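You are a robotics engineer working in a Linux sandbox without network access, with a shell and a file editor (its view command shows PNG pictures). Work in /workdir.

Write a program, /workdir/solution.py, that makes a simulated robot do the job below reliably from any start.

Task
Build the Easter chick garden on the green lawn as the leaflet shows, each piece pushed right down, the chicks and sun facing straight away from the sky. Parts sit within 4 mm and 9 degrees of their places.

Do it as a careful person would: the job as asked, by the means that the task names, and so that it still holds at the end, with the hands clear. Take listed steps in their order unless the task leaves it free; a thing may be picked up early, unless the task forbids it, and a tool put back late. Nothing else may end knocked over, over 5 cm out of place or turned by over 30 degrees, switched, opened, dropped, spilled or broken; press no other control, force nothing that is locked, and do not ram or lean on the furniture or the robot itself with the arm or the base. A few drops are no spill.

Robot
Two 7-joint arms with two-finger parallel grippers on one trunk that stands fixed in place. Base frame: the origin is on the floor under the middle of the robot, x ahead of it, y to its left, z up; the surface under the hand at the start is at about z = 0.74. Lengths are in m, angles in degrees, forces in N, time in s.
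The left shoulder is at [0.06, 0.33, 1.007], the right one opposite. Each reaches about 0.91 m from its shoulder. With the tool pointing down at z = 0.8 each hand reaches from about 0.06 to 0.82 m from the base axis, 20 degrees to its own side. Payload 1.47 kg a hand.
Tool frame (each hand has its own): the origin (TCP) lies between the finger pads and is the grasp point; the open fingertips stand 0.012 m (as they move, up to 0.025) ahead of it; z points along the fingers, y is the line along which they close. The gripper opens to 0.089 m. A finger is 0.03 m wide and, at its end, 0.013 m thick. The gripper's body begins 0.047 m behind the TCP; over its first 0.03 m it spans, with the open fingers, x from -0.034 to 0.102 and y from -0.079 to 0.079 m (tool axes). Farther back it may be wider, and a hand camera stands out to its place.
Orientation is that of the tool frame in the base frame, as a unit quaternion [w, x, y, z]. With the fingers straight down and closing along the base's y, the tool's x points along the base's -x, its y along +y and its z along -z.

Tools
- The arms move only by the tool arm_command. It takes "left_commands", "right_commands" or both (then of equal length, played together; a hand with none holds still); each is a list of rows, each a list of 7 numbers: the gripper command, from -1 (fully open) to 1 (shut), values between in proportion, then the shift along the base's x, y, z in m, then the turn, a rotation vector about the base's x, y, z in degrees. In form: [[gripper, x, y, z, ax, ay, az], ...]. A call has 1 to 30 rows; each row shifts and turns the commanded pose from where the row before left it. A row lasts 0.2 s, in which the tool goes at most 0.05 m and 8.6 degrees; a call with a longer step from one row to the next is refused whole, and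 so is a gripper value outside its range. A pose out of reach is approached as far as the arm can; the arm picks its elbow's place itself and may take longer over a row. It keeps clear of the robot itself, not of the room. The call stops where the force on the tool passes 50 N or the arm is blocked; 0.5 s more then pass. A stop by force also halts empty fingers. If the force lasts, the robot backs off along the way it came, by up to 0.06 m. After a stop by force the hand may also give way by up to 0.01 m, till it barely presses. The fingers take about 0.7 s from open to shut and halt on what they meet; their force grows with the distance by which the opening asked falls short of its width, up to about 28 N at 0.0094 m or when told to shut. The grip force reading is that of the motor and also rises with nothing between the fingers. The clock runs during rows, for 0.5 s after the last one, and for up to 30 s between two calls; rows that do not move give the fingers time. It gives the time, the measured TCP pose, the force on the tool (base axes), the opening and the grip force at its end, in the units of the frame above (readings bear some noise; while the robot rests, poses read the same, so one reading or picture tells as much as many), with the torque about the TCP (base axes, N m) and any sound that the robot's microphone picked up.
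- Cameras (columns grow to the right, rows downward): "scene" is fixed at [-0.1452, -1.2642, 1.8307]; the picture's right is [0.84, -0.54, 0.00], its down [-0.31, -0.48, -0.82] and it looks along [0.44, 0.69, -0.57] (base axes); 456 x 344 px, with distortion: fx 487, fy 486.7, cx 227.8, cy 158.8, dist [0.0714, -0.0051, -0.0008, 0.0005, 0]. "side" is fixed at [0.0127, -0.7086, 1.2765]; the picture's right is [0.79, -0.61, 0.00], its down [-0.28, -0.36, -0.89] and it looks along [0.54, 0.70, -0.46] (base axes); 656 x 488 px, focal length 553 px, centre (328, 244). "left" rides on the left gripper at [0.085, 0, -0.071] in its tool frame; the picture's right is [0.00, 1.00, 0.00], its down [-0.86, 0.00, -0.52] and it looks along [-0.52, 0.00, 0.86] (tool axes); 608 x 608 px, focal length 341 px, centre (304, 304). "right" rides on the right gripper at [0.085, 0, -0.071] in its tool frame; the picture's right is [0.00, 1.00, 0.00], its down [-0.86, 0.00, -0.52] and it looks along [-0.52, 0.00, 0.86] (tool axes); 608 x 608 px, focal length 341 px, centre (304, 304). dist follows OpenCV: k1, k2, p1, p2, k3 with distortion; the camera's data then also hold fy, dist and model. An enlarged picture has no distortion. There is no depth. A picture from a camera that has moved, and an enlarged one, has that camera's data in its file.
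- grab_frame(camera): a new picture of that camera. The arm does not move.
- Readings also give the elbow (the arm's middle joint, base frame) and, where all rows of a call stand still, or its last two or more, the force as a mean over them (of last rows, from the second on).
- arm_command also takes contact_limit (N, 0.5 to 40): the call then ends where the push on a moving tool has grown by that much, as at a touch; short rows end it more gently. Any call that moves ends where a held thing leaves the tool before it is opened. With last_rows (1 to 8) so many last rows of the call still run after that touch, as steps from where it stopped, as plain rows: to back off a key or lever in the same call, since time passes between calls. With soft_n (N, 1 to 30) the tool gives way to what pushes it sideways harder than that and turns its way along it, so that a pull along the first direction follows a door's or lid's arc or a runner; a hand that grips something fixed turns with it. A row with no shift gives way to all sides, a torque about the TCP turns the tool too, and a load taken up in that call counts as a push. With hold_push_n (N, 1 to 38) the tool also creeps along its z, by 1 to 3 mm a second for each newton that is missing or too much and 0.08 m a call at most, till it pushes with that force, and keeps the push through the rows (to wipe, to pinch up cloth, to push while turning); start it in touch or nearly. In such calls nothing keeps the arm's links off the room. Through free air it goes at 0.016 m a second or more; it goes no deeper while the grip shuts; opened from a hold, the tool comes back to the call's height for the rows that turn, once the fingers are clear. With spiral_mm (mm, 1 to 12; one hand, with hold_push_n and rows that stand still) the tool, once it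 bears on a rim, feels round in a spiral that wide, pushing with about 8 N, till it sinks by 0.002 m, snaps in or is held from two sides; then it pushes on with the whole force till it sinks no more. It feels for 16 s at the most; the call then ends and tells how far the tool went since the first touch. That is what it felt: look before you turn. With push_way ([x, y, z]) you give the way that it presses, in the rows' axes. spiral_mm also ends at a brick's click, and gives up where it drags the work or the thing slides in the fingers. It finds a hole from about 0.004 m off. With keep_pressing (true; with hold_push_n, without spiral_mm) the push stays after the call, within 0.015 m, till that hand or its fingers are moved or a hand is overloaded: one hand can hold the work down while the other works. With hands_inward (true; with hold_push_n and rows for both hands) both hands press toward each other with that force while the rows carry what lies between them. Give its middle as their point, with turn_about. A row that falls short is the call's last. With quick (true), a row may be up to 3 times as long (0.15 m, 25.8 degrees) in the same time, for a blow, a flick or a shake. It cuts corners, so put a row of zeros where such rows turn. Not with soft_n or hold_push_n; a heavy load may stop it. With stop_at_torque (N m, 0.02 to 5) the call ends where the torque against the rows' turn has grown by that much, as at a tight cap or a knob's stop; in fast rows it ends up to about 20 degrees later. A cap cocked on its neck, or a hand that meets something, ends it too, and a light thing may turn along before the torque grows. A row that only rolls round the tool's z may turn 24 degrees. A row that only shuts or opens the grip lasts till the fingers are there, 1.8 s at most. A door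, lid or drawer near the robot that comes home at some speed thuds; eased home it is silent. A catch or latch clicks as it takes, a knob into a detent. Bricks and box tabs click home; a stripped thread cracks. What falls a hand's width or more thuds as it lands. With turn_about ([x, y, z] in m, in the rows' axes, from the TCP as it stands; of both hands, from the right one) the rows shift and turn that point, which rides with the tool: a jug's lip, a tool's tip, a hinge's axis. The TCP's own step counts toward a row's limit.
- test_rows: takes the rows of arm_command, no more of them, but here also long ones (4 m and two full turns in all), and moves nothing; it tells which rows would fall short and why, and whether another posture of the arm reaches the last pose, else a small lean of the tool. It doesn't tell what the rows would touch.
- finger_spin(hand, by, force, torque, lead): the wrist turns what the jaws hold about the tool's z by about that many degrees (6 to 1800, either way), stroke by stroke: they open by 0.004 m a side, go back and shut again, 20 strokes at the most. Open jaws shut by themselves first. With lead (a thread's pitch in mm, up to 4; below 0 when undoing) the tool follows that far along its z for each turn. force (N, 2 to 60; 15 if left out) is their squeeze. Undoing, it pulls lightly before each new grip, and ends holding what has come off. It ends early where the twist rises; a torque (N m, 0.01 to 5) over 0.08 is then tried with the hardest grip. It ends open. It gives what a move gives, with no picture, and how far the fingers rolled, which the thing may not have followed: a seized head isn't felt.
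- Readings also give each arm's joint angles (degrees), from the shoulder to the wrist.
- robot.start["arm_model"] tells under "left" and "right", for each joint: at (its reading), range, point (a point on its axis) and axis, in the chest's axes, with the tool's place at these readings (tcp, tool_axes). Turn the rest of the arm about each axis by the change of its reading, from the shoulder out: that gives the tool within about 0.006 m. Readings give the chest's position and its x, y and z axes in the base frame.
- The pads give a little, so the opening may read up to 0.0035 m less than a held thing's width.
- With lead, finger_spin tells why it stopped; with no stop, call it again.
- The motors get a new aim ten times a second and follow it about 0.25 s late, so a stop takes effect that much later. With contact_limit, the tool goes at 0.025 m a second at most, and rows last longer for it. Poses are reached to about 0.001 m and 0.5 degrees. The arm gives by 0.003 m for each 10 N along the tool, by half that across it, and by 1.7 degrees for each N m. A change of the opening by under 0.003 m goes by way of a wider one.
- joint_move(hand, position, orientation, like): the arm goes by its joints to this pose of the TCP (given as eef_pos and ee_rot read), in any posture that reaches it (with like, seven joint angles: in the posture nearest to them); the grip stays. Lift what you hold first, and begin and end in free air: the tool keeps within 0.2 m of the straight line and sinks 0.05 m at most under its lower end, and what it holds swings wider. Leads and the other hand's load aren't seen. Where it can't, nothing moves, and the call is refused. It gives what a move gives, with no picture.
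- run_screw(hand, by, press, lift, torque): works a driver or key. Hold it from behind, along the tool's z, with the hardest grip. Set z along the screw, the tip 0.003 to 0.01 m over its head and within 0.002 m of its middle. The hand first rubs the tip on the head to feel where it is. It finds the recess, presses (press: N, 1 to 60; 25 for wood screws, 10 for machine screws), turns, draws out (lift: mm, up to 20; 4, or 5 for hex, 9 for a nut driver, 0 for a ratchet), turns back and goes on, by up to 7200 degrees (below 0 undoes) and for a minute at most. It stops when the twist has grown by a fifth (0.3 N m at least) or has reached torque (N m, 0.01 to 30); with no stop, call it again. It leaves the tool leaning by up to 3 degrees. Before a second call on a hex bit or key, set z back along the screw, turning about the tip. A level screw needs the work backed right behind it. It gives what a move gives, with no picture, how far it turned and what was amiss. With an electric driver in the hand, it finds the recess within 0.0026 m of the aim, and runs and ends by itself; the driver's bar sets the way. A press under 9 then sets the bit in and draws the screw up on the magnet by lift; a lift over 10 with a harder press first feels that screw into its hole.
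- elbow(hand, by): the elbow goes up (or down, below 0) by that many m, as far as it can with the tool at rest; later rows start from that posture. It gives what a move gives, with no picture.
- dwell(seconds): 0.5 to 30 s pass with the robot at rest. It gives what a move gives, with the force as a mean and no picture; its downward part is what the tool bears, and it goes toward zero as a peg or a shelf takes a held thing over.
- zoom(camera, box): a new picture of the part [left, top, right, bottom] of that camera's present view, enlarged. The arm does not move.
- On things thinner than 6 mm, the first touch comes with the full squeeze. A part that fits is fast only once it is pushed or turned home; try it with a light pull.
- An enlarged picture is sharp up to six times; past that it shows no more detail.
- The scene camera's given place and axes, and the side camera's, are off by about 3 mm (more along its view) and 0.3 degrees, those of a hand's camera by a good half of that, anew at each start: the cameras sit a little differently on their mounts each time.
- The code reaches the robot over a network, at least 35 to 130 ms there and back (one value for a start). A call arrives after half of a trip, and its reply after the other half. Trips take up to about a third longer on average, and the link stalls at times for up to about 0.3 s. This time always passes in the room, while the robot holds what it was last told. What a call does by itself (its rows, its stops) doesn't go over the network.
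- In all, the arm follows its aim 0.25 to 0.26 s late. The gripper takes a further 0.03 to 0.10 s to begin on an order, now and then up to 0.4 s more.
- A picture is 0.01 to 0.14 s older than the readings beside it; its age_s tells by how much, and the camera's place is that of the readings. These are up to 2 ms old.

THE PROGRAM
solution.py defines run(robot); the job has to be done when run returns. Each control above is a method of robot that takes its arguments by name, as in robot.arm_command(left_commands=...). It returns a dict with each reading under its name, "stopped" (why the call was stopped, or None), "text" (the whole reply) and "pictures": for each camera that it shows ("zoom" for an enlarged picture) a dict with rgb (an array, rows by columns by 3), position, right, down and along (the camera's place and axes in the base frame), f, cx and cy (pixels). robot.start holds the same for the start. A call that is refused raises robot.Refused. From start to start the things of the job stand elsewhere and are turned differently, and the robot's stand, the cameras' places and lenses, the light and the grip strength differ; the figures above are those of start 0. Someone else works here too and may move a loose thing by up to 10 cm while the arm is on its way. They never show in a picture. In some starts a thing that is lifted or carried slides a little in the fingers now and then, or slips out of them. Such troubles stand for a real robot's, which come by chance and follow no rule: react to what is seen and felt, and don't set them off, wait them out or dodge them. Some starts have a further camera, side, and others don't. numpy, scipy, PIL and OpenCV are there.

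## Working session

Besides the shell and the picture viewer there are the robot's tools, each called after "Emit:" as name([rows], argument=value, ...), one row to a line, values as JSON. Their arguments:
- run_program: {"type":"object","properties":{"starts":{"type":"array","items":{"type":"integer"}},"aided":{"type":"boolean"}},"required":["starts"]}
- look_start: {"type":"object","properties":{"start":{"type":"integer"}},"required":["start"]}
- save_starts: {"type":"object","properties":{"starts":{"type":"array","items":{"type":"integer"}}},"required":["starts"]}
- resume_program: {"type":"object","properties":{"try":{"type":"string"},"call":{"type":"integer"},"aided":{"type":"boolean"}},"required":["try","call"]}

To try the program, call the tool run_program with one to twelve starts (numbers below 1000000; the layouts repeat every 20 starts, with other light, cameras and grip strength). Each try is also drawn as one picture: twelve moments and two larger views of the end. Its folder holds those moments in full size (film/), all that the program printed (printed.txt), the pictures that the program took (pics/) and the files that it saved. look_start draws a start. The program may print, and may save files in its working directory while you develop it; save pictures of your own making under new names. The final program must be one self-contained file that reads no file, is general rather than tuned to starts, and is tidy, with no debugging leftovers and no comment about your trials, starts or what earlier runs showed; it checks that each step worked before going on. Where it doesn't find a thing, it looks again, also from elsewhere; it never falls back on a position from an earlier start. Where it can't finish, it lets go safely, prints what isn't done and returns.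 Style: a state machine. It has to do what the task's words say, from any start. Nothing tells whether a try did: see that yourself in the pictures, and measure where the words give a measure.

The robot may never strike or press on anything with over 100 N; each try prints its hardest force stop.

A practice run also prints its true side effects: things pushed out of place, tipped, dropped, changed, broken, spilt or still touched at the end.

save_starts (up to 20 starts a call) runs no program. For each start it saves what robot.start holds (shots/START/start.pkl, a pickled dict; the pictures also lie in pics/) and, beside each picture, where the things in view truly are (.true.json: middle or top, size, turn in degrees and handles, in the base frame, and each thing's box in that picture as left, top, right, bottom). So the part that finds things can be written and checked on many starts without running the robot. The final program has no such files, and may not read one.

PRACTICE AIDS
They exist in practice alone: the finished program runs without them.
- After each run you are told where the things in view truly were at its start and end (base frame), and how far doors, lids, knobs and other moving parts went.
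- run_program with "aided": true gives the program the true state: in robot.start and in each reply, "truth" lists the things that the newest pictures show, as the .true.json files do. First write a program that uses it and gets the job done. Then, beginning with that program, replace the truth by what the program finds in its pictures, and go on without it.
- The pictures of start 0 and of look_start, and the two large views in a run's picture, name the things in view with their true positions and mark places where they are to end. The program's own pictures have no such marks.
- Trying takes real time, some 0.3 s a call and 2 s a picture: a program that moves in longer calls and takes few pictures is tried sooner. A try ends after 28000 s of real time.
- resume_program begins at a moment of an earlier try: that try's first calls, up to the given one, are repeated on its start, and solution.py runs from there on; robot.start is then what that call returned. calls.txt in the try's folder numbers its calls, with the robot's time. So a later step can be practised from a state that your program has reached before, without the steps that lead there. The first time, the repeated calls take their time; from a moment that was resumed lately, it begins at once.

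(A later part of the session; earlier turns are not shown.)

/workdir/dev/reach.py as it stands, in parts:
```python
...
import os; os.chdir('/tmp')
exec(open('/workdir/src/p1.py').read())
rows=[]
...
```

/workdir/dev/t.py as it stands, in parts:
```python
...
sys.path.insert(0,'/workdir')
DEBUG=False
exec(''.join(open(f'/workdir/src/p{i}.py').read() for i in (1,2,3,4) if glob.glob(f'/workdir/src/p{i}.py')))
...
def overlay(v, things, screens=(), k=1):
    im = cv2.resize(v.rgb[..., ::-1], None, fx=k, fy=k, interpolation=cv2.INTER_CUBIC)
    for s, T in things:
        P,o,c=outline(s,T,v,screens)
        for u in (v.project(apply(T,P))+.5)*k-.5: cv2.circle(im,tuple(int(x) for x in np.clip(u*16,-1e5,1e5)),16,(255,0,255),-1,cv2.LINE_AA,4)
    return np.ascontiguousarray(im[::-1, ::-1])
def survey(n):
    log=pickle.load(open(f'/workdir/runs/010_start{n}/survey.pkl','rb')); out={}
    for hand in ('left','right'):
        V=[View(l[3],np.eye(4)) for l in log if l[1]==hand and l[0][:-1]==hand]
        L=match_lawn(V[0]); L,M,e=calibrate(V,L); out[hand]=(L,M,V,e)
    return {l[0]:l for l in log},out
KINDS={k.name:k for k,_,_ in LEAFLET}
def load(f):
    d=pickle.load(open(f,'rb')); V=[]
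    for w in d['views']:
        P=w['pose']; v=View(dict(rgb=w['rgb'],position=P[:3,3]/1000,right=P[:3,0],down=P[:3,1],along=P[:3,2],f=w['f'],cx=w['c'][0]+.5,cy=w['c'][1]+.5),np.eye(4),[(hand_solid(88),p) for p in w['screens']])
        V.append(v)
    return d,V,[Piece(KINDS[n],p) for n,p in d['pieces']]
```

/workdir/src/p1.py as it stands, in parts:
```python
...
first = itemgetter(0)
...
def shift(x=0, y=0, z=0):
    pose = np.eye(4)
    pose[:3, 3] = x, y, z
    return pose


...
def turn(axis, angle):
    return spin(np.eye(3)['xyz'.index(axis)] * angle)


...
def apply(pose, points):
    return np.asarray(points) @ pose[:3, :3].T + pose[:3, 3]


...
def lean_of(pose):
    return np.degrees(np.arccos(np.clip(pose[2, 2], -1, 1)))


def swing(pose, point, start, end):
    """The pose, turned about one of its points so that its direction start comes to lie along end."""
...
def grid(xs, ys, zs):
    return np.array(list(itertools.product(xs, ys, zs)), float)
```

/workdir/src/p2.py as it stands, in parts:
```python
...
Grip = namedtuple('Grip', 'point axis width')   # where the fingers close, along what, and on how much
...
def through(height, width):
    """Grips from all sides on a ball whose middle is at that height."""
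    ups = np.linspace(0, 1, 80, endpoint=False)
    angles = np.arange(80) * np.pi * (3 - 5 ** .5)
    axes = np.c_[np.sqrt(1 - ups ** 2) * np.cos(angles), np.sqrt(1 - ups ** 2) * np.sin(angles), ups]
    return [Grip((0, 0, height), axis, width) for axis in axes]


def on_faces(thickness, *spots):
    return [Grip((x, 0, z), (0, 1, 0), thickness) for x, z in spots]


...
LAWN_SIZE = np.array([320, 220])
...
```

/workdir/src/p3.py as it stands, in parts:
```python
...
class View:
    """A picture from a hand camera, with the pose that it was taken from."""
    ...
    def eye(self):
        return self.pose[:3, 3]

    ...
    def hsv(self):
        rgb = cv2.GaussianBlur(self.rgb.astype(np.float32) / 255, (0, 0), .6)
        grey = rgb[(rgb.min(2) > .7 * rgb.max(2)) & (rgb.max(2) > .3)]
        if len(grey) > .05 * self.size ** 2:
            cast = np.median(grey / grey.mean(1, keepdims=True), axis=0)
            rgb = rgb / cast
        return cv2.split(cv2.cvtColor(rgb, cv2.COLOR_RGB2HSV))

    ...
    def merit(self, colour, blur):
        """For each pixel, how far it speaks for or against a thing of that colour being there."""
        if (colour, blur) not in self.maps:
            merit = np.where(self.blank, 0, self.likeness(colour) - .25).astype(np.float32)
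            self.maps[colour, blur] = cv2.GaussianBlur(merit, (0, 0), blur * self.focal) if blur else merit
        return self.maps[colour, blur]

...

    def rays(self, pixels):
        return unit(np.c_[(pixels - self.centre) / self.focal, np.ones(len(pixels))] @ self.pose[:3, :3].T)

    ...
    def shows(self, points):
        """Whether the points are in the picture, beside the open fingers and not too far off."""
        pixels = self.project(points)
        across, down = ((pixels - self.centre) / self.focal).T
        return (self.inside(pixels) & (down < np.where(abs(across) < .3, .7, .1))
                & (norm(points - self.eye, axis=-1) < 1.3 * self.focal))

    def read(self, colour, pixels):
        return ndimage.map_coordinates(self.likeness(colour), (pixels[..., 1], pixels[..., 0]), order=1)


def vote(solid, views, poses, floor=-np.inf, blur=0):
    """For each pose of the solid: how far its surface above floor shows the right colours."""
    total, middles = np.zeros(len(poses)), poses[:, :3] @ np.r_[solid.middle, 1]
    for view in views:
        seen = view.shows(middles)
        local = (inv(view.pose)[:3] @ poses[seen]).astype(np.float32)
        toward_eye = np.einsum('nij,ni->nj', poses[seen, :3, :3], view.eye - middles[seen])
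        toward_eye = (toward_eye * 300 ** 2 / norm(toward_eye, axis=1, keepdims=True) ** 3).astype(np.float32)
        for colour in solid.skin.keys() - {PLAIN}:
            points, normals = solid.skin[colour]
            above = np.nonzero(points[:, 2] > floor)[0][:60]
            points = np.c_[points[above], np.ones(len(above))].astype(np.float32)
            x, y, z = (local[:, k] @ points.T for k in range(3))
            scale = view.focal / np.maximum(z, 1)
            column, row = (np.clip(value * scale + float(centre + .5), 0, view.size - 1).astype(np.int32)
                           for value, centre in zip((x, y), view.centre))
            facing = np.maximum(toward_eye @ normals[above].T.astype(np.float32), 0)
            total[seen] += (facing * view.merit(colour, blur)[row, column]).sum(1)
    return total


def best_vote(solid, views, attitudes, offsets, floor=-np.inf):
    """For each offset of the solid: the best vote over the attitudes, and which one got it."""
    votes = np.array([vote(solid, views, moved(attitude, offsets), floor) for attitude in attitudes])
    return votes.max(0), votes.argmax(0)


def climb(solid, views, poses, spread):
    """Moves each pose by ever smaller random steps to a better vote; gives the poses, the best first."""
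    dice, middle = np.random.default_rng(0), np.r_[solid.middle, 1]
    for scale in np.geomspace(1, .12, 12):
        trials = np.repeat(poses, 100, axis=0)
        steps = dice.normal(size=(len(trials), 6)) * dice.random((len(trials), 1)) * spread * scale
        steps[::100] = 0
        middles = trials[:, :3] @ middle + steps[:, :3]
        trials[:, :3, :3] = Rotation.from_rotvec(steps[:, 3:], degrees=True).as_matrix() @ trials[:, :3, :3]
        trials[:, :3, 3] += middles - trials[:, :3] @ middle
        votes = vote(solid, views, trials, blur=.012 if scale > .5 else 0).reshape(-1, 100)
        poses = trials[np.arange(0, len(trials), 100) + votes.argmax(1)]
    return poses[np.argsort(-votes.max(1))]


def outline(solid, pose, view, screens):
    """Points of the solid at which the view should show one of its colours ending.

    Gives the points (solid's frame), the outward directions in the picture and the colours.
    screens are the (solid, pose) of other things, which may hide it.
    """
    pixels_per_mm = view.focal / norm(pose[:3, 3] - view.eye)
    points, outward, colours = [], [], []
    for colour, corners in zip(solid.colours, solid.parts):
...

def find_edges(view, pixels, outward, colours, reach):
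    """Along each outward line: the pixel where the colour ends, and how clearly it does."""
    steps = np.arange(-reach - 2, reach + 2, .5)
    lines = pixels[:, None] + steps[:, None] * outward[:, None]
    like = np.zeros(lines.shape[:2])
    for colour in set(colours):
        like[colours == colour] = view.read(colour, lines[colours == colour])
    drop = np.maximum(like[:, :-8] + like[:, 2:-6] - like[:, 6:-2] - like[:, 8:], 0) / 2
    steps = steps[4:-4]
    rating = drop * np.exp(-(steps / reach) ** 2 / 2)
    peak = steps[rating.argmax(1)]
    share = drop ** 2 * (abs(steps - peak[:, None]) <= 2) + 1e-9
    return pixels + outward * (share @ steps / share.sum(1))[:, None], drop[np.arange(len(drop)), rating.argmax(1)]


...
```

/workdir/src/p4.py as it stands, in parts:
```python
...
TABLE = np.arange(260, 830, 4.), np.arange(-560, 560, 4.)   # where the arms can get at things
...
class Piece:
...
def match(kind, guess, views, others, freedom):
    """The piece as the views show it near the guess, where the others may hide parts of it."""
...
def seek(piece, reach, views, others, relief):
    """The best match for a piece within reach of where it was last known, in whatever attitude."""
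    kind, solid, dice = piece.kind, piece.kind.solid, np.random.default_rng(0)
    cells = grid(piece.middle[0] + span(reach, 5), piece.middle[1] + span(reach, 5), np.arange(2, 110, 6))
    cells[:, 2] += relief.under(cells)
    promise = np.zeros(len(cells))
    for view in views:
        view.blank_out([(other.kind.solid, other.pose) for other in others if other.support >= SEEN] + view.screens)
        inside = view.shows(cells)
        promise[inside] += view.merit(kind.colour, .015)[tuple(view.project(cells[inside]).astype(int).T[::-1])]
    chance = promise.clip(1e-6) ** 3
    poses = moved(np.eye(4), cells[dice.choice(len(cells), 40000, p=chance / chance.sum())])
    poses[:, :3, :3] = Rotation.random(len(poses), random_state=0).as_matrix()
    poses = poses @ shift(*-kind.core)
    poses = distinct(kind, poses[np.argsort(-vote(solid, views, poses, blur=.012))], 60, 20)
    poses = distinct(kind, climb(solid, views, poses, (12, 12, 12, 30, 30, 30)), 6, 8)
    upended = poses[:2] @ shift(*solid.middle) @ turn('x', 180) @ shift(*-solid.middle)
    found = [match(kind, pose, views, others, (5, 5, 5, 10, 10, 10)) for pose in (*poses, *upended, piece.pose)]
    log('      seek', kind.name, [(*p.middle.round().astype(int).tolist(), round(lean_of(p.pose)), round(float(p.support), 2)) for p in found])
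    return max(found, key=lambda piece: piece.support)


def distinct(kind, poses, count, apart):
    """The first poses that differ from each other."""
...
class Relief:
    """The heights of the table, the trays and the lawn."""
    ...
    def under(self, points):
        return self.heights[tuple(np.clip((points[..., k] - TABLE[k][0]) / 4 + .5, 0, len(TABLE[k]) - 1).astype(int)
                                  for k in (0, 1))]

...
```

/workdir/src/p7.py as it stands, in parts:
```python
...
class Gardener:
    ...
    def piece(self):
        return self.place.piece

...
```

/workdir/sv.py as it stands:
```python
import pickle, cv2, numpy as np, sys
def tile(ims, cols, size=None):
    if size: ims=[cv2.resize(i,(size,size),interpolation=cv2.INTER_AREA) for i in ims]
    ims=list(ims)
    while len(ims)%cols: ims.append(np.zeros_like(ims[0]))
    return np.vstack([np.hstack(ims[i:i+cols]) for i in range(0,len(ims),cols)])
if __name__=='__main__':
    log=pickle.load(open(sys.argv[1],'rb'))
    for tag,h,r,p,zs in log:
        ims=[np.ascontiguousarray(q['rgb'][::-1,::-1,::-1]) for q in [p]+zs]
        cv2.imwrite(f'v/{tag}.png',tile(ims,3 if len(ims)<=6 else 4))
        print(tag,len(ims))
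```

View /workdir/v/a.png

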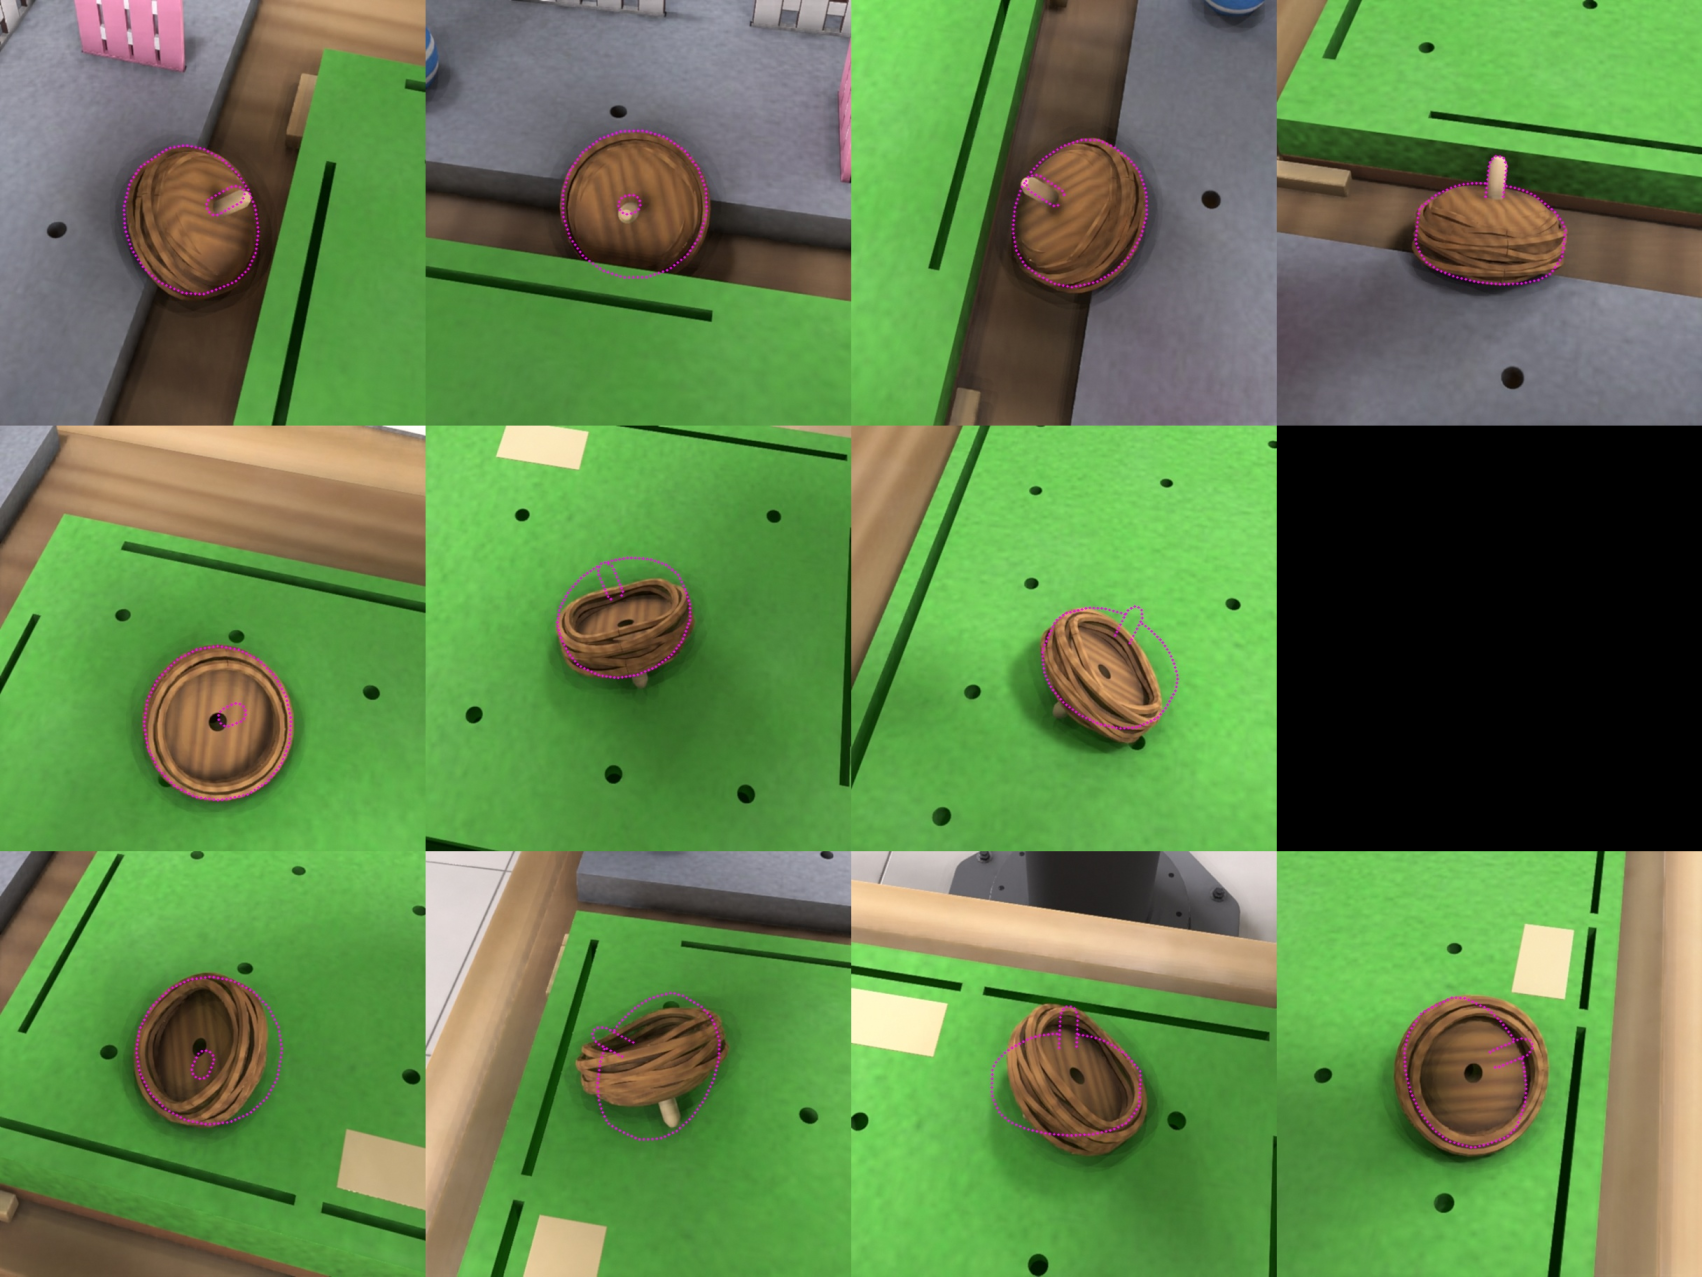

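```bash
cd /workdir && cp -r src old/src_v2 && cat dev/m3.py | head -50; python - <<'EOF'
import pickle,glob
d=pickle.load(open('/workdir/runs/015_start40/dump_0295.9.pkl','rb'))
print(d.keys(), d['kind'], d['truth'][-1][:2] if not isinstance(d['truth'][-1],dict) else d['truth'][-1])
d=pickle.load(open('/workdir/runs/013_start30/dump_1086.3.pkl','rb'))
print(d.keys(), d['kind'], len(d['views']))
EOF
```

```text
from mock import *
from collections import Counter
rng=np.random.default_rng(int(sys.argv[1]))
def rest(k):
    s=k.solid; vols=[h.volume for h in s.hulls]; com=np.average([p.mean(0) for p in s.parts],axis=0,weights=vols)
    d=unit(rng.normal(size=3))
    for sc in np.geomspace(.2,.001,60):
        c=unit(d+sc*rng.normal(size=(20,3))); c[0]=d; d=c[((s.corners-com)@c.T).max(0).argmin()]
    T=turn('z',rng.uniform(0,360))@swing(np.eye(4),(0,0,0),d,(0,0,-1)); return shift(*-apply(T,s.middle)[:2],-apply(T,s.corners)[:,2].min())@T
cnt=Counter()
for i,p in enumerate(g.places):
    home=p.piece.pose
    for rep in range(int(sys.argv[2])):
        for tr in range(200):
            xy=home[:2,3]+rng.uniform(0,1)*((L@p.pose)[:2,3]-home[:2,3])+rng.normal(size=2)*25
            T=shift(*xy)@rest(p.kind); pts=apply(T,p.kind.solid.cloud); T=shift(z=(rel.under(pts)-pts[:,2]).max())@T; q=Piece(p.kind,T,1)
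            if not any(q.overlaps(o) for o in g.others(p)) and np.ptp(rel.under(pts))==0: break
        p.piece.pose=T; s,what=plan(p); cnt[what]+=1; print(f'lean {lean_of(T):3.0f}',s,flush=True)
    p.piece.pose=L@p.pose
print(cnt)
dict_keys(['views', 'pieces', 'lawn', 'kind', 'truth']) nest [{'name': 'sky backdrop', 'centre': [0.58, 0.367, 0.822], 'size': [0.25, 0.005, 0.14], 'yaw': 0.0, 'tilt': 1, 'foot_top_z': [0.752, 0.892]}, {'name': 'foam sun', 'centre': [0.71, 0.215, 0.825], 'size': [0.056, 0.022, 0.142], 'yaw': -90.0, 'tilt': 0, 'foot_top_z': [0.754, 0.896]}]
dict_keys(['views', 'pieces', 'lawn', 'kind', 'truth']) fence panel 12
```

```bash
cd /workdir && cat dev/mock.py; sed -n '/#814/,/#829/p' runs/015_start41/log.txt | cut -c1-200
```

```text
import sys,pickle,numpy as np,os,time
os.chdir('/tmp'); sys.path.insert(0,'/workdir'); sys.path.insert(0,'/workdir/dev')
import solution as S
from solution import *
class R:
    def __init__(s):
        s.start=pickle.load(open('/workdir/shots/0/start.pkl','rb'))
r=R(); S._R.append(Link(r)); g=Gardener(r)
def P_(x, y, yaw): return shift(x, y, 768) @ turn('z', yaw)
TRUE = [(SKY, P_(580, 367, 0)), (SUN, P_(710, 215, -90)), (WICKET, P_(639, 215, -90)), (NEST, P_(550, 212, -90)), (EGG, P_(460, 212, -90))] + [(PANEL, P_(x, y, 0)) for x in (505, 655) for y in (276, 321)] \
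  + [(c, P_(x, -405, -90)) for c, x in zip((RED,PURPLE,PURPLE,RED,PINK), (456, 518, 580, 642, 704))] + [(BODY, P_(x, -262, a - 90)) for x, a in ((470, 20), (570, -35), (670, 10))] + [(HEAD, P_(x, -340, a - 90)) for x, a in ((470, -30), (570, 15), (670, -50))]
L=shift(545,-25,781)@turn('z',-90)
for a in g.arms: a.lawn=L
rel=Relief.__new__(Relief); rel.cells=c=grid(*TABLE,[768]); h=np.full(len(c),741.)
h[(c[:,0]>420)&(c[:,0]<740)&(((c[:,1]>190)&(c[:,1]<390))|((c[:,1]>-440)&(c[:,1]<-215)))]=768
h[(abs(apply(inv(L),c)[:,:2])<LAWN_SIZE/2).all(1)]=781; rel.heights=h.reshape(len(TABLE[0]),-1); g.relief=rel
pieces=[Piece(k,T,1,T) for k,T in TRUE]
for p in g.places:
    p.piece=min((q for q in pieces if q.kind is p.kind),key=lambda q:norm(q.middle-(L@p.pose)[:3,3])); pieces.remove(p.piece)
def plan(p):
    g.place=p; t0=time.time(); pl=g.planner(); best=(np.inf,None,None)
    for arm in g.arms:
        if arm.side*(p.piece.middle[1]+25)>-190:
            cost,gr=pl.picking(arm,best[0]-3); best=(cost,gr,arm) if gr else best
    cost,gr,arm=best
    if not gr: return f'{p.kind.name:13s} NO GRASP {time.time()-t0:.1f}s', 'none'
    G=p.piece.pose@inv(gr.hold.pose); h=arm.unwound(G,90*arm.side); w=gr.hold.grip.width
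    o=[(*pl.placing(arm,gr.hold,h),'insert'),(1000,None,'down')]
    if o[0][0]>45: o+=[(*pl.parking(arm,gr.hold,h),'park'),(*pl.passing(arm,gr.hold),'pass')]
    c,T,what=min(o,key=first)
    s=f"{p.kind.name:13s} {arm.name:5s} from {G[:2,3].round()} w {w} gc {gr.cost:.1f} gr {int(gr.grounded)} lean {lean_of(G@DOWN):3.0f} pick {h:5.0f} room {clearance(G,gr.opening,pl.obstacles,way_out(G)):4.1f} {what} {c:.1f}"
    if what in('insert','park'):
        T=T@inv(gr.hold.pose); s+=f" place {arm.unwound(T,h):5.0f} lean {lean_of(T@DOWN):3.0f} room {clearance(T,w+12,pl.obstacles,way_out(T)):4.1f} {pl.ascent(T,gr.hold)[0]:.1f} {np.array(pl.ascent(T,gr.hold)[1][:2]).round()}"
    if what=='pass':
        gv,tk=T; tp=gv@gr.hold.pose@inv(tk.pose); s+=f" give {gv[:3,3].round()} h {yaw_of(gv@DOWN):.0f} l {lean_of(gv@DOWN):.0f} take {tp[:3,3].round()} h {yaw_of(tp@DOWN):.0f} l {lean_of(tp@DOWN):.0f} {gr.hold.grip.point} {tk.grip.point}"
    return s+f" cost {cost:.1f} {time.time()-t0:.1f}s", what
if __name__=='__main__':
    for p in g.places:
        print(plan(p)[0]); p.piece.pose=L@p.pose
  2330 #814 held [-1.3  0.  -1.1] [-0.   0.1 -0. ] 0.88 gap 2.8
  2330 #814 carry insert [1000.0, 1.7] False
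  2341 #819   probe (-2.5, 0) [-3.1 -0.   3.3] -> [-3.   0.6 -5.6] False [-0.1, -0.8, -0.5]
  2346 #820   level [  0.5   0.8 -11.7] False [0.0, -0.1, 0.1]
  2348 #821   push [ 0.5  0.8 -2.4] False [-1.6, -0.9, 4.5]
  2350 #823 SETBACK insert the right arm stopped: stopped in row 3 (right hand): the held thing left the tool; the commanded pose is now the measured one
  2355 #826 == fence panel [148.  -5.   0.]  2.5
  2363 #829 pick right cost 1.59 0.0 heading 0.23 lean 0.0 Grip(point=(0, 0, 43.5), axis=(0, 1, 0), width=3) False seen True [1.6 0.3 0. ] 0.49
```

```bash
cd /workdir && python - <<'EOF'
import pickle, numpy as np
T=pickle.load(open('/workdir/runs/015_start41/trace.pkl','rb'))
for i in range(820,826):
    n,kw,o=T[i]; print(i,np.round(kw['right_commands'],4).tolist()[:3],o['right_finger_gap'],o['right_eef_pos'],o['stopped'])
d=pickle.load(open('/workdir/runs/015_start40/dump_0295.9.pkl','rb'))
print([[t['name'] for t in T] for T in d['truth']][:2]); print([t for t in d['truth'][0] if 'nest' in t['name']])
EOF
python - <<'EOF'
import cv2
im=cv2.imread('/workdir/start0/pics/000_side.png'); cv2.imwrite('/workdir/v/a.png',cv2.resize(im,None,fx=1.6,fy=1.6,interpolation=cv2.INTER_CUBIC))
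EOF
```

```text
820 [[1.0, 0.0, 0.0, -0.0011, 0.0, 0.0, 0.0], [1.0, 0.0, 0.0, -0.0011, 0.0, 0.0, 0.0], [1.0, 0.0, 0.0, -0.0011, 0.0, 0.0, 0.0]] 0.0028 [0.5463, -0.1717, 0.8401] None
821 [[1.0, 0.0, 0.0, 0.0013, 0.0, 0.0, 0.0], [1.0, 0.0, 0.0, 0.0, 0.0, 0.0, 0.0], [1.0, 0.0, 0.0, 0.0, 0.0, 0.0, 0.0]] 0.0028 [0.5463, -0.1717, 0.8401] None
822 [[0.8921, 0.0, 0.0, 0.0, 0.0, 0.0, 0.0], [0.8921, 0.0, 0.0, 0.0, 0.0, 0.0, 0.0], [0.8921, 0.0, 0.0, 0.0, 0.0, 0.0, 0.0]] 0.0049 [0.5464, -0.1719, 0.8391] stopped in row 3 (right hand): the held thing left the tool; the commanded pose is now the measured one
823 [[0.8449, 0.0, 0.0, 0.0, 0.0, 0.0, 0.0], [0.8449, 0.0, 0.0, 0.0, 0.0, 0.0, 0.0], [0.8449, 0.0, 0.0, 0.0, 0.0, 0.0, 0.0]] 0.006 [0.5464, -0.1719, 0.8391] None
824 [[0.6202, 0.0, 0.0, 0.0, 0.0, 0.0, 0.0], [0.6202, 0.0, 0.0, 0.0, 0.0, 0.0, 0.0], [0.6202, 0.0, 0.0, 0.0, 0.0, 0.0, 0.0]] 0.0165 [0.5464, -0.1718, 0.8391] None
825 [[0.6202, -0.0024, 0.0, 0.0087, -0.0, 0.0, 0.0], [0.6202, -0.0024, 0.0, 0.0087, 0.0, 0.0, 0.0], [0.6202, -0.0024, 0.0, 0.0087, -0.0, 0.0, -0.0]] 0.0165 [0.5343, -0.1722, 0.8815] None
[['sky backdrop', 'foam sun', 'picket panel', 'picket panel', 'picket panel', 'picket panel', 'card wicket', 'raffia nest', 'striped egg', 'foam tulip', 'foam tulip', 'foam tulip', 'foam tulip', 'foam tulip', 'chick body', 'chick head'], ['sky backdrop', 'foam sun', 'picket panel', 'picket panel', 'picket panel', 'picket panel', 'card wicket', 'raffia nest', 'striped egg', 'foam tulip', 'foam tulip', 'foam tulip', 'foam tulip', 'foam tulip', 'chick body', 'chick head']]
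[{'name': 'raffia nest', 'centre': [0.561, 0.035, 0.795], 'size': [0.053, 0.05, 0.036], 'yaw': 9.0, 'tilt': 44, 'foot_top_z': [0.76, 0.83]}]
```

View /workdir/v/a.png

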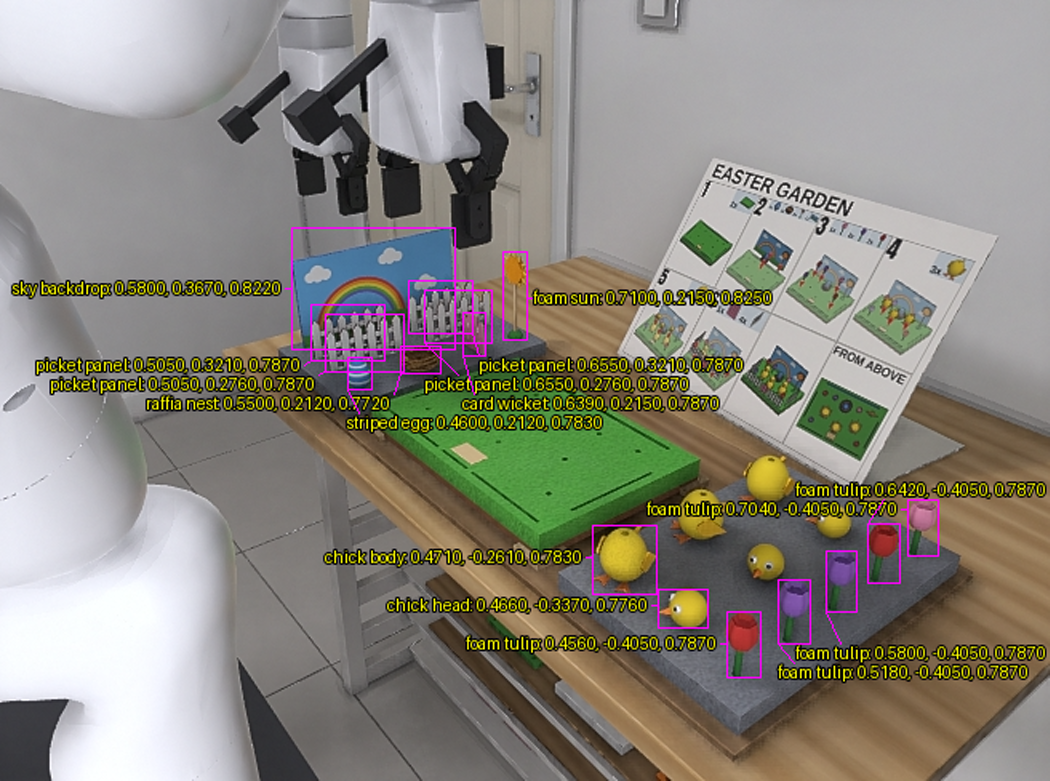

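```bash
cd /workdir && python - <<'EOF'
import re
s=open('src/p1.py').read()
s+='''def dome(count, lowest):
    """Directions spread evenly over the part of a sphere above z = lowest."""
    ups, angles = np.linspace(lowest, 1, count, endpoint=False), np.arange(count) * np.pi * (3 - 5 ** .5)
    return np.c_[np.sqrt(1 - ups ** 2) * np.cos(angles), np.sqrt(1 - ups ** 2) * np.sin(angles), ups]


'''
open('src/p1.py','w').write(s)
s=open('src/p2.py').read()
old=s[s.index("    ups = np.linspace(0, 1, 80"):s.index("def on_faces")]
s=s.replace(old,"    return [Grip((0, 0, height), axis, width) for axis in dome(80, 0)]\n\n\n")
open('src/p2.py','w').write(s)

s=open('src/p3.py').read()
old=s[s.index("def climb("):s.index("def outline(")]
s=s.replace(old,'')
new='''SIDES = dome(300, -.998)


@lru_cache(maxsize=None)
def rims(solid):
    """The solid's outline as seen from each of the SIDES: points, outward directions, colour numbers."""
    view = View(dict(rgb=np.zeros((1200, 1200, 3)), position=(0, 0, -.3), right=(1, 0, 0), down=(0, 1, 0),
                     along=(0, 0, 1), f=900, cx=600, cy=600), np.eye(4))
    table = []
    for side in SIDES:
        pose = swing(shift(*-solid.middle), solid.middle, side, (0, 0, -1))
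        points, outward, colours = outline(solid, pose, view, [])
        some = np.linspace(0, len(points) - 1, 48).astype(int)
        table.append((points[some].astype(np.float32), (outward[some] @ pose[:2, :3]).astype(np.float32),
                      np.searchsorted(list(solid.skin), colours[some])))
    return [np.array(column) for column in zip(*table)]


def rim_vote(solid, views, poses, blur):
    """For each pose of the solid: how far its colours end along its outline, in pictures blurred by that many mm."""
    total, middles = np.zeros(len(poses)), poses[:, :3] @ np.r_[solid.middle, 1]
    for view in views:
        seen = view.shows(middles)
        sides = (np.einsum('nij,ni->nj', poses[seen, :3, :3], view.eye - middles[seen]) @ SIDES.T).argmax(1)
        points, outward, colours = (column[sides] for column in rims(solid))
        local = (inv(view.pose)[:3] @ poses[seen]).astype(np.float32)
        merits = np.array([view.merit(colour, blur / 300) for colour in solid.skin])
        for sign in (-1, 1):
            spots = local[..., :3] @ (points + sign * blur * outward).transpose(0, 2, 1) + local[..., 3:]
            total[seen] -= sign * merits[(colours, *view.cells(*spots.transpose(1, 0, 2)))].mean(1)
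    return total


def climb(solid, views, poses, blurs):
    """Moves each pose by ever smaller random steps to a better vote; gives the poses, the best first."""
    dice, middle = np.random.default_rng(0), np.r_[solid.middle, 1]
    for blur in np.repeat(blurs, 3).tolist():
        trials = np.repeat(poses, 50, axis=0)
        steps = dice.normal(size=(len(trials), 6)) * dice.random((len(trials), 1)) * blur
        steps[::50] = 0
        middles = trials[:, :3] @ middle + steps[:, :3]
        trials[:, :3, :3] = Rotation.from_rotvec(steps[:, 3:] * 3 / solid.radius).as_matrix() @ trials[:, :3, :3]
        trials[:, :3, 3] += middles - trials[:, :3] @ middle
        votes = rim_vote(solid, views, trials, blur).reshape(-1, 50)
        poses = trials[np.arange(0, len(trials), 50) + votes.argmax(1)]
    return poses[np.argsort(-votes.max(1))]


'''
s=s.replace("def find_edges(",new+"def find_edges(")
s=s.replace('''    def rays(self, pixels):''','''    def cells(self, x, y, z):
        """The rows and columns at which points, given in the camera's frame, are shown."""
        scale = self.focal / np.maximum(z, 1)
        return tuple(np.clip(value * scale + float(centre + .5), 0, self.size - 1).astype(np.int32)
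                     for value, centre in zip((y, x), self.centre[::-1]))

    def rays(self, pixels):''')
old=s[s.index("            x, y, z = (local[:, k]"):s.index("    return total\n\n\ndef best_vote")]
s=s.replace(old,'''            cells = view.cells(*(local[:, k] @ points.T for k in range(3)))
            facing = np.maximum(toward_eye @ normals[above].T.astype(np.float32), 0)
            total[seen] += (facing * view.merit(colour, 0)[cells]).sum(1)
''').replace("floor=-np.inf, blur=0):","floor=-np.inf):")
open('src/p3.py','w').write(s)

s=open('src/p4.py').read()
old=s[s.index("    poses = distinct(kind, poses[np.argsort(-vote"):s.index("    log('      seek'")]
s=s.replace(old,'''    poses = distinct(kind, poses[np.argsort(-rim_vote(solid, views, poses, 5))], 100, 15)
    poses = distinct(kind, climb(solid, views, poses, (5, 3)), 30, 8)
    poses = distinct(kind, climb(solid, views, poses, (3, 1.5, 1.5)), 4, 6)
    found = [match(kind, pose, views, others, (5, 5, 5, 10, 10, 10)) for pose in (*poses, piece.pose)]
''')
open('src/p4.py','w').write(s)
EOF
cat > dev/s1.py <<'EOF'
from t import *
LOG=[]
def log(*a): LOG.append(a)
L=shift(545,-25,781)@turn('z',-90)
def relief():
    rel=Relief.__new__(Relief); rel.cells=c=grid(*TABLE,[768]); h=np.full(len(c),741.)
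    h[(c[:,0]>420)&(c[:,0]<740)&(((c[:,1]>162)&(c[:,1]<390))|((c[:,1]>-440)&(c[:,1]<-215)))]=768
    h[(abs(apply(inv(L),c)[:,:2])<LAWN_SIZE/2).all(1)]=781; rel.heights=h.reshape(len(TABLE[0]),-1); return rel
if __name__=='__main__':
  rel=relief(); ims=[]
  for f in sys.argv[1:]:
    d,V,others=load(f); k=KINDS[d['kind']]
    for o in others: o.support=1
    # hint: where the views' middle rays meet
    A=np.zeros((3,3)); b=np.zeros(3)
    for v in V:
        r=v.rays(np.array([[304.,304.]]))[0]; M=np.eye(3)-np.outer(r,r); A+=M; b+=M@v.eye
    c=np.linalg.solve(A+1e-6*np.eye(3),b)
    hint=Piece(k,shift(*c)@turn('x',77)@shift(*-k.solid.middle))
    t0=time.time(); p=seek(hint,30,V,others,rel); dt=time.time()-t0
    th=[t for T in d['truth'] for t in T if k.name.split()[-1] in t['name']]
    t=min(th,key=lambda t:norm(np.array(t['centre'])*1000-p.middle)) if th else None
    print(f[-32:],k.name,len(V),f'{dt:.1f}s sup {p.support:.2f} lean {lean_of(p.pose):.0f}', 'true',t and (t['tilt'],(np.array(t['centre'])*1000-p.middle).round()),'hover %.1f'%(p.points[:,2]-rel.under(p.points)).min(), [x[3:] for x in LOG[-1][2]])
    ims.append(cv2.resize(np.hstack([overlay(v,[(k.solid,p.pose)]) for v in (V*4)[:4]]),None,fx=.35,fy=.35,interpolation=cv2.INTER_AREA))
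  if len(ims)%2: ims.append(ims[0]*0)
  cv2.imwrite('/workdir/v/a.png',np.vstack([np.hstack(ims[i:i+2]) for i in range(0,len(ims),2)]))
EOF
cd dev && python s1.py ../runs/015_start40/dump_{0192.3,0295.9,0416.7,0527.9,1028.5,1331.7,1901.2}.pkl ../runs/015_start41/dump_{0187.9,0911.1,1050.5,1181.5,1647.0,1988.8,2280.1}.pkl
```

```text
Traceback (most recent call last):
  File "/workdir/dev/s1.py", line 20, in <module>
    t0=time.time(); p=seek(hint,30,V,others,rel); dt=time.time()-t0
                      ~~~~^^^^^^^^^^^^^^^^^^^^^^
  File "<string>", line 747, in seek
NameError: name 'log' is not defined
```

```bash
cd /workdir/dev && sed -i 's/^DEBUG=False/LOG=[]\ndef log(*a): LOG.append(a)/' t.py && sed -i '/^LOG=\[\]/d;/^def log/d' s1.py && python s1.py ../runs/015_start40/dump_{0192.3,0295.9,0416.7,0527.9,1028.5,1331.7,1901.2}.pkl ../runs/015_start41/dump_{0187.9,0911.1,1050.5,1181.5,1647.0,1988.8,2280.1}.pkl
```

```text
runs/015_start40/dump_0192.3.pkl nest 4 5.2s sup 0.50 lean 142 true (139, array([-0., -1., -2.])) hover -8.9 [(43, 0.45), (34, 0.48), (142, 0.5), (7, 0.43), (71, 0.2)]
runs/015_start40/dump_0295.9.pkl nest 3 3.4s sup 0.81 lean 47 true (44, array([-1., -1., -0.])) hover -1.5 [(47, 0.81), (134, 0.69), (88, 0.42), (85, 0.42), (70, 0.08)]
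runs/015_start40/dump_0416.7.pkl nest 4 4.1s sup 0.76 lean 45 true (44, array([-1.,  0.,  0.])) hover -1.3 [(42, 0.75), (45, 0.76), (138, 0.64), (36, 0.57), (81, 0.25)]
runs/015_start40/dump_0527.9.pkl nest 4 3.7s sup 0.74 lean 43 true (44, array([-1.,  1.,  2.])) hover -2.1 [(43, 0.74), (138, 0.64), (43, 0.74), (138, 0.65), (68, 0.34)]
runs/015_start40/dump_1028.5.pkl red tulip 4 4.2s sup 0.48 lean 7 true (81, array([25.,  3., 19.])) hover -46.0 [(7, 0.48), (28, 0.4), (22, 0.4), (15, 0.42), (85, 0.05)]
runs/015_start40/dump_1331.7.pkl chick body 4 5.6s sup 0.83 lean 1 true (0, array([-100.,    1.,   -2.])) hover -12.1 [(1, 0.81), (2, 0.82), (1, 0.83), (48, 0.49), (79, 0.35)]
runs/015_start40/dump_1901.2.pkl wicket 4 3.9s sup 0.93 lean 42 true (42, array([-0., -0.,  0.])) hover -11.0 [(42, 0.93), (42, 0.93), (138, 0.72), (138, 0.72), (79, 0.09)]
runs/015_start41/dump_0187.9.pkl nest 3 2.4s sup 0.74 lean 4 true (0, array([-0.,  1.,  0.])) hover 0.4 [(4, 0.72), (4, 0.74), (175, 0.65), (11, 0.74), (80, 0.3)]
runs/015_start41/dump_0911.1.pkl chick body 4 3.8s sup 0.78 lean 2 true (0, array([-0., -0., -2.])) hover 1.8 [(2, 0.78), (3, 0.78), (47, 0.51), (41, 0.47), (68, 0.19)]
runs/015_start41/dump_1050.5.pkl chick body 4 3.8s sup 0.76 lean 91 true (90, array([ 0., -1., -1.])) hover 1.0 [(91, 0.76), (90, 0.51), (50, 0.39), (47, 0.37), (85, 0.24)]
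runs/015_start41/dump_1181.5.pkl chick body 4 3.6s sup 0.70 lean 50 true (50, array([ 0.,  1., -1.])) hover 0.9 [(50, 0.7), (84, 0.4), (40, 0.33), (59, 0.35), (65, 0.34)]
runs/015_start41/dump_1647.0.pkl wicket 4 4.1s sup 0.94 lean 2 true (2, array([0., 0., 0.])) hover -16.9 [(2, 0.94), (2, 0.93), (2, 0.94), (178, 0.61), (76, 0.05)]Traceback (most recent call last):
  File "/workdir/dev/s1.py", line 18, in <module>
    t0=time.time(); p=seek(hint,30,V,others,rel); dt=time.time()-t0
                      ~~~~^^^^^^^^^^^^^^^^^^^^^^
  File "<string>", line 743, in seek
  File "<string>", line 507, in rim_vote
  File "<string>", line 496, in rims
IndexError: index 0 is out of bounds for axis 0 with size 0
```

```bash
cd /workdir/dev && cat > s2.py <<'EOF'
from t import *
d,V,others=load('../runs/015_start40/dump_1028.5.pkl')
rows=[np.hstack([v.rgb[...,::-1] for v in V])]
for v in V[:1]:
    h,s,val=v.hsv
    print(np.percentile(val,[5,25,50,75,95]))
def stem(v):
    h,s,val=v.hsv
    k=int(v.focal/25)|1
    bg=cv2.morphologyEx(val,cv2.MORPH_CLOSE,np.ones((k,k)))
    return val/bg
rows.append(np.hstack([np.dstack([(255*stem(v)).astype(np.uint8)]*3) for v in V]))
rows.append(np.hstack([np.dstack([(np.clip((v.hsv[0]-80)*4,0,255)).astype(np.uint8)]*3) for v in V]))
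cv2.imwrite('/workdir/v/a.png',cv2.resize(np.vstack(rows),None,fx=.6,fy=.6,interpolation=cv2.INTER_AREA))
EOF
python s2.py
```

```text
[0.26 0.56 0.68 0.76 0.79]
```

View /workdir/v/a.png

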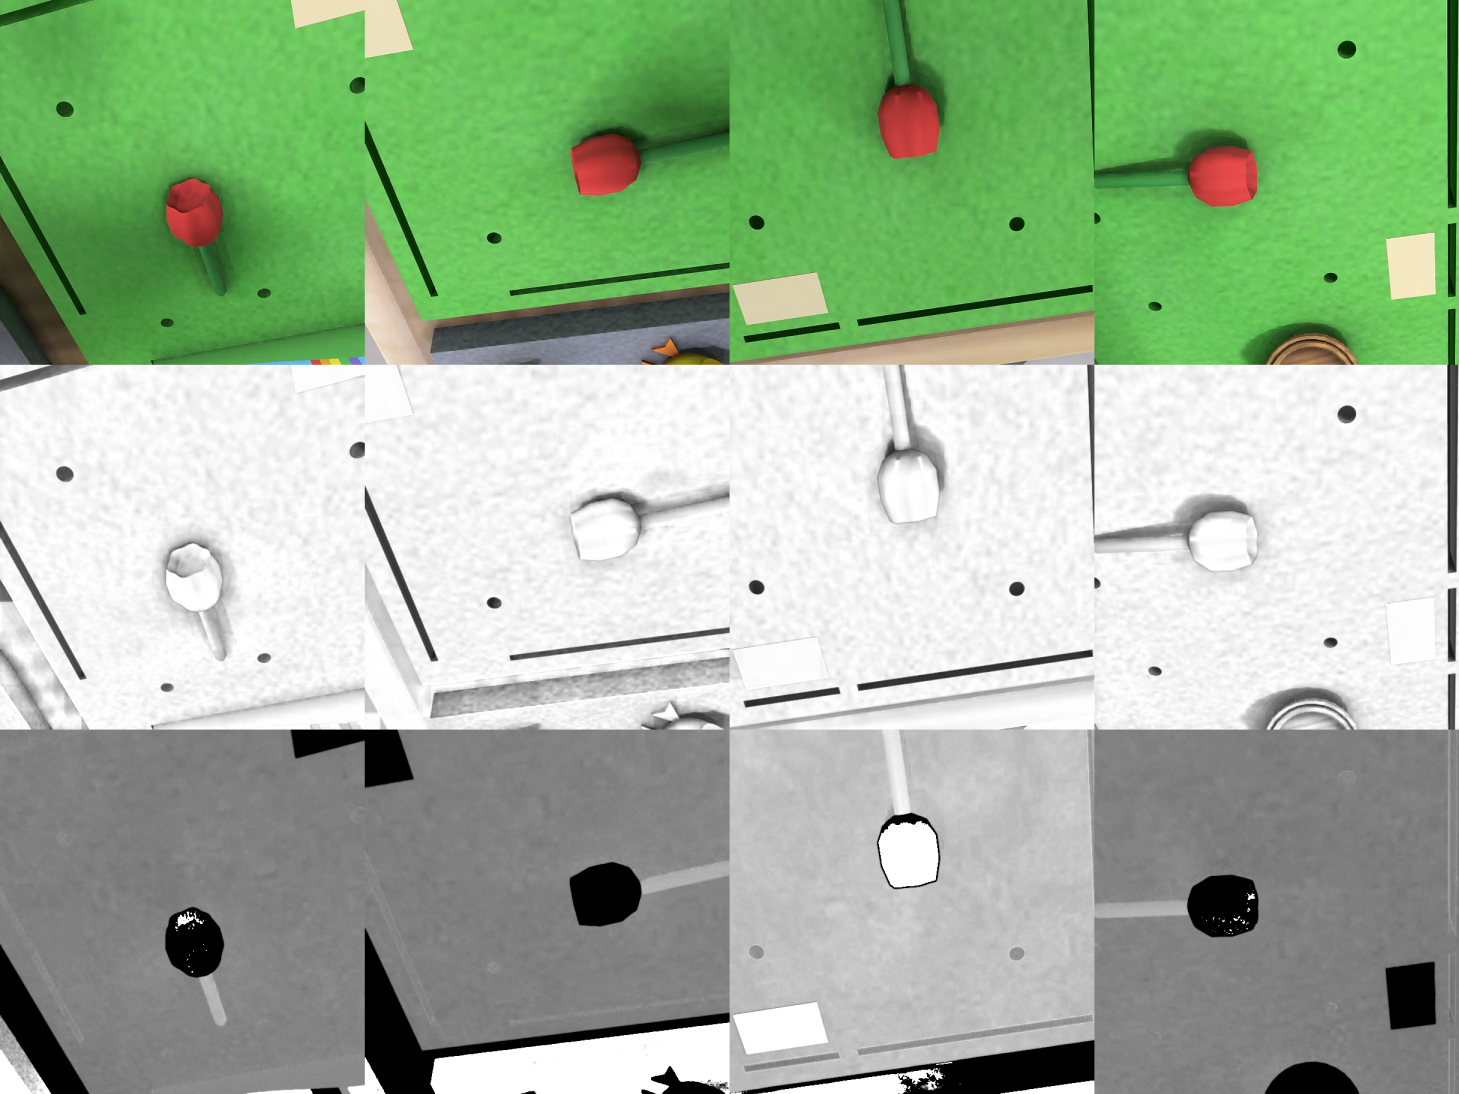

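```bash
cd /workdir/dev && cat > s3.py <<'EOF'
from t import *
def stats(rgb):
    f=cv2.GaussianBlur(rgb.astype(np.float32)/255,(0,0),.6)
    h,s,v=cv2.split(cv2.cvtColor(f,cv2.COLOR_RGB2HSV))
    m=(abs(h-115)<30)&(s>.35)&(v>.3)
    grey=f[(f.min(2)>.7*f.max(2))&(f.max(2)>.3)]
    cast=np.median(grey/grey.mean(1,keepdims=True),axis=0)
    g=f/cast; h2=cv2.cvtColor(g,cv2.COLOR_RGB2HSV)[...,0]
    return f"{np.median(h[m]) if m.any() else 0:5.0f} {np.median(h2[m]) if m.any() else 0:5.0f} {len(grey)/608**2:.2f} {cast}"
for n in range(0,20,1):
    try: st=pickle.load(open(f'/workdir/shots/{n}/start.pkl','rb'))
    except Exception as e: continue
    print(n,*[stats(st['pictures'][h]['rgb']) for h in ('left','right')],sep=' | ')
log=pickle.load(open(f'/workdir/runs/010_start21/survey.pkl','rb'))
for l in log: print(l[0],stats(l[3]['rgb']))
EOF
python s3.py
```

```text
0 |   108   110 0.50 [1.02 1.02 0.97] |   105   110 0.57 [1.05 0.99 0.96]
1 |   106   110 0.58 [1.04 1.   0.96] |   104   109 0.46 [1.05 0.99 0.95]
2 |   109   110 0.56 [1.01 0.99 1.  ] |   105   109 0.47 [1.04 1.   0.95]
3 |   106   109 0.57 [1.03 1.   0.97] |   107   109 0.44 [1.01 1.   0.98]
4 |   108   109 0.50 [1.01 1.   0.99] |   106   109 0.56 [1.03 1.   0.97]
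5 |   108   110 0.49 [1.03 0.99 0.98] |   107   110 0.48 [1.03 0.99 0.97]
6 |   107   110 0.52 [1.03 1.   0.97] |   106   110 0.48 [1.04 0.99 0.97]
7 |   102   109 0.55 [1.07 0.99 0.94] |   103   108 0.44 [1.05 0.99 0.96]
8 |   114   120 0.75 [1.05 1.   0.94] |   106   109 0.45 [1.03 1.   0.97]
9 |   106   108 0.46 [1.02 1.   0.98] |   107   109 0.55 [1.02 1.   0.98]
10 |   110   109 0.53 [0.99 1.01 1.  ] |   110   109 0.55 [0.99 1.   1.01]
11 |   104   110 0.54 [1.07 0.99 0.94] |   105   110 0.57 [1.05 0.99 0.96]
12 |   106   109 0.54 [1.03 1.   0.97] |   105   109 0.48 [1.05 0.99 0.96]
13 |   107   109 0.58 [1.02 1.01 0.97] |   105   109 0.47 [1.04 1.   0.96]
14 |   105   110 0.48 [1.05 0.99 0.96] |   107   110 0.48 [1.02 0.99 0.98]
15 |   107   109 0.54 [1.02 1.   0.97] |   108   109 0.50 [1.01 1.   0.99]
16 |   108   109 0.59 [1.02 0.98 1.  ] |   107   109 0.50 [1.02 0.99 0.98]
17 |   116   119 0.76 [1.03 1.   0.97] |   111   110 0.59 [0.98 1.01 1.01]
18 |   101   108 0.48 [1.08 0.99 0.93] |   105   108 0.49 [1.03 1.   0.96]
19 |   107   109 0.60 [1.03 1.   0.97] |   106   109 0.56 [1.03 1.   0.97]
leftA   100   106 0.30 [1.06 0.98 0.96]
leftB   100   108 0.33 [1.09 0.98 0.93]
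leftC   100   108 0.35 [1.09 0.98 0.93]
leftF   100   109 0.51 [1.1  0.98 0.92]
leftE   102   111 0.59 [1.08 0.98 0.94]
leftD   100   109 0.50 [1.1  0.98 0.92]
rightA   105   107 0.28 [1.02 1.   0.98]
rightB   105   109 0.25 [1.04 1.   0.96]
rightC   105   108 0.32 [1.03 1.   0.97]
rightF   105   109 0.43 [1.04 0.99 0.96]
rightE   105   109 0.52 [1.04 1.   0.97]
rightD   105   108 0.44 [1.03 0.99 0.97]
leaflet   105   109 0.59 [1.03 1.   0.97]
egg closed   100   108 0.38 [1.08 0.98 0.93]
egg lifted   100   108 0.49 [1.09 0.98 0.93]
egg 135   105   108 0.72 [1.03 1.   0.97]
egg 45   105   108 0.72 [1.03 1.   0.98]
egg station   100   108 0.38 [1.09 0.98 0.93]
egg back   100   108 0.42 [1.08 0.98 0.93]
panel closed   101   107 0.37 [1.07 0.97 0.97]
panel lifted   100   109 0.55 [1.1  0.98 0.92]
panel 225   105   108 0.72 [1.03 1.   0.98]
panel 135   105   108 0.72 [1.03 1.   0.98]
panel station   100   107 0.42 [1.08 0.98 0.94]
panel back   100   106 0.44 [1.06 0.97 0.97]
sun closed   100   105 0.29 [1.05 0.98 0.97]
sun lifted   100   107 0.39 [1.08 0.98 0.94]
sun 135   105   108 0.73 [1.03 1.   0.97]
sun 45   105   108 0.72 [1.03 0.99 0.98]
sun station   100   106 0.52 [1.07 0.98 0.95]
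sun back   100   106 0.27 [1.07 0.98 0.95]
tulip closed   116   116 0.72 [1.   0.99 1.01]
tulip lifted   112   115 0.62 [1.04 0.99 0.97]
tulip -135   100   108 0.74 [1.09 0.98 0.93]
tulip -45   100   108 0.75 [1.09 0.98 0.93]
tulip station   105   108 0.38 [1.03 1.   0.97]
tulip back   114   114 0.71 [1.01 0.99 1.01]
head closed   117   117 0.54 [1.01 0.99 1.  ]
head lifted   105   109 0.49 [1.03 0.99 0.97]
head -135   100   108 0.74 [1.09 0.98 0.93]
head -45   100   108 0.74 [1.09 0.98 0.93]
head station   105   108 0.34 [1.03 1.   0.97]
head back     0     0 0.53 [1.01 0.99 1.  ]
body closed   105   105 0.35 [1.   0.99 1.01]
body lifted   105   108 0.39 [1.03 0.99 0.97]
body -135   100   108 0.74 [1.09 0.98 0.93]
body -45   100   108 0.74 [1.09 0.98 0.93]
body station   105   108 0.33 [1.04 1.   0.97]
body back   105   105 0.34 [1.   0.99 1.01]
```

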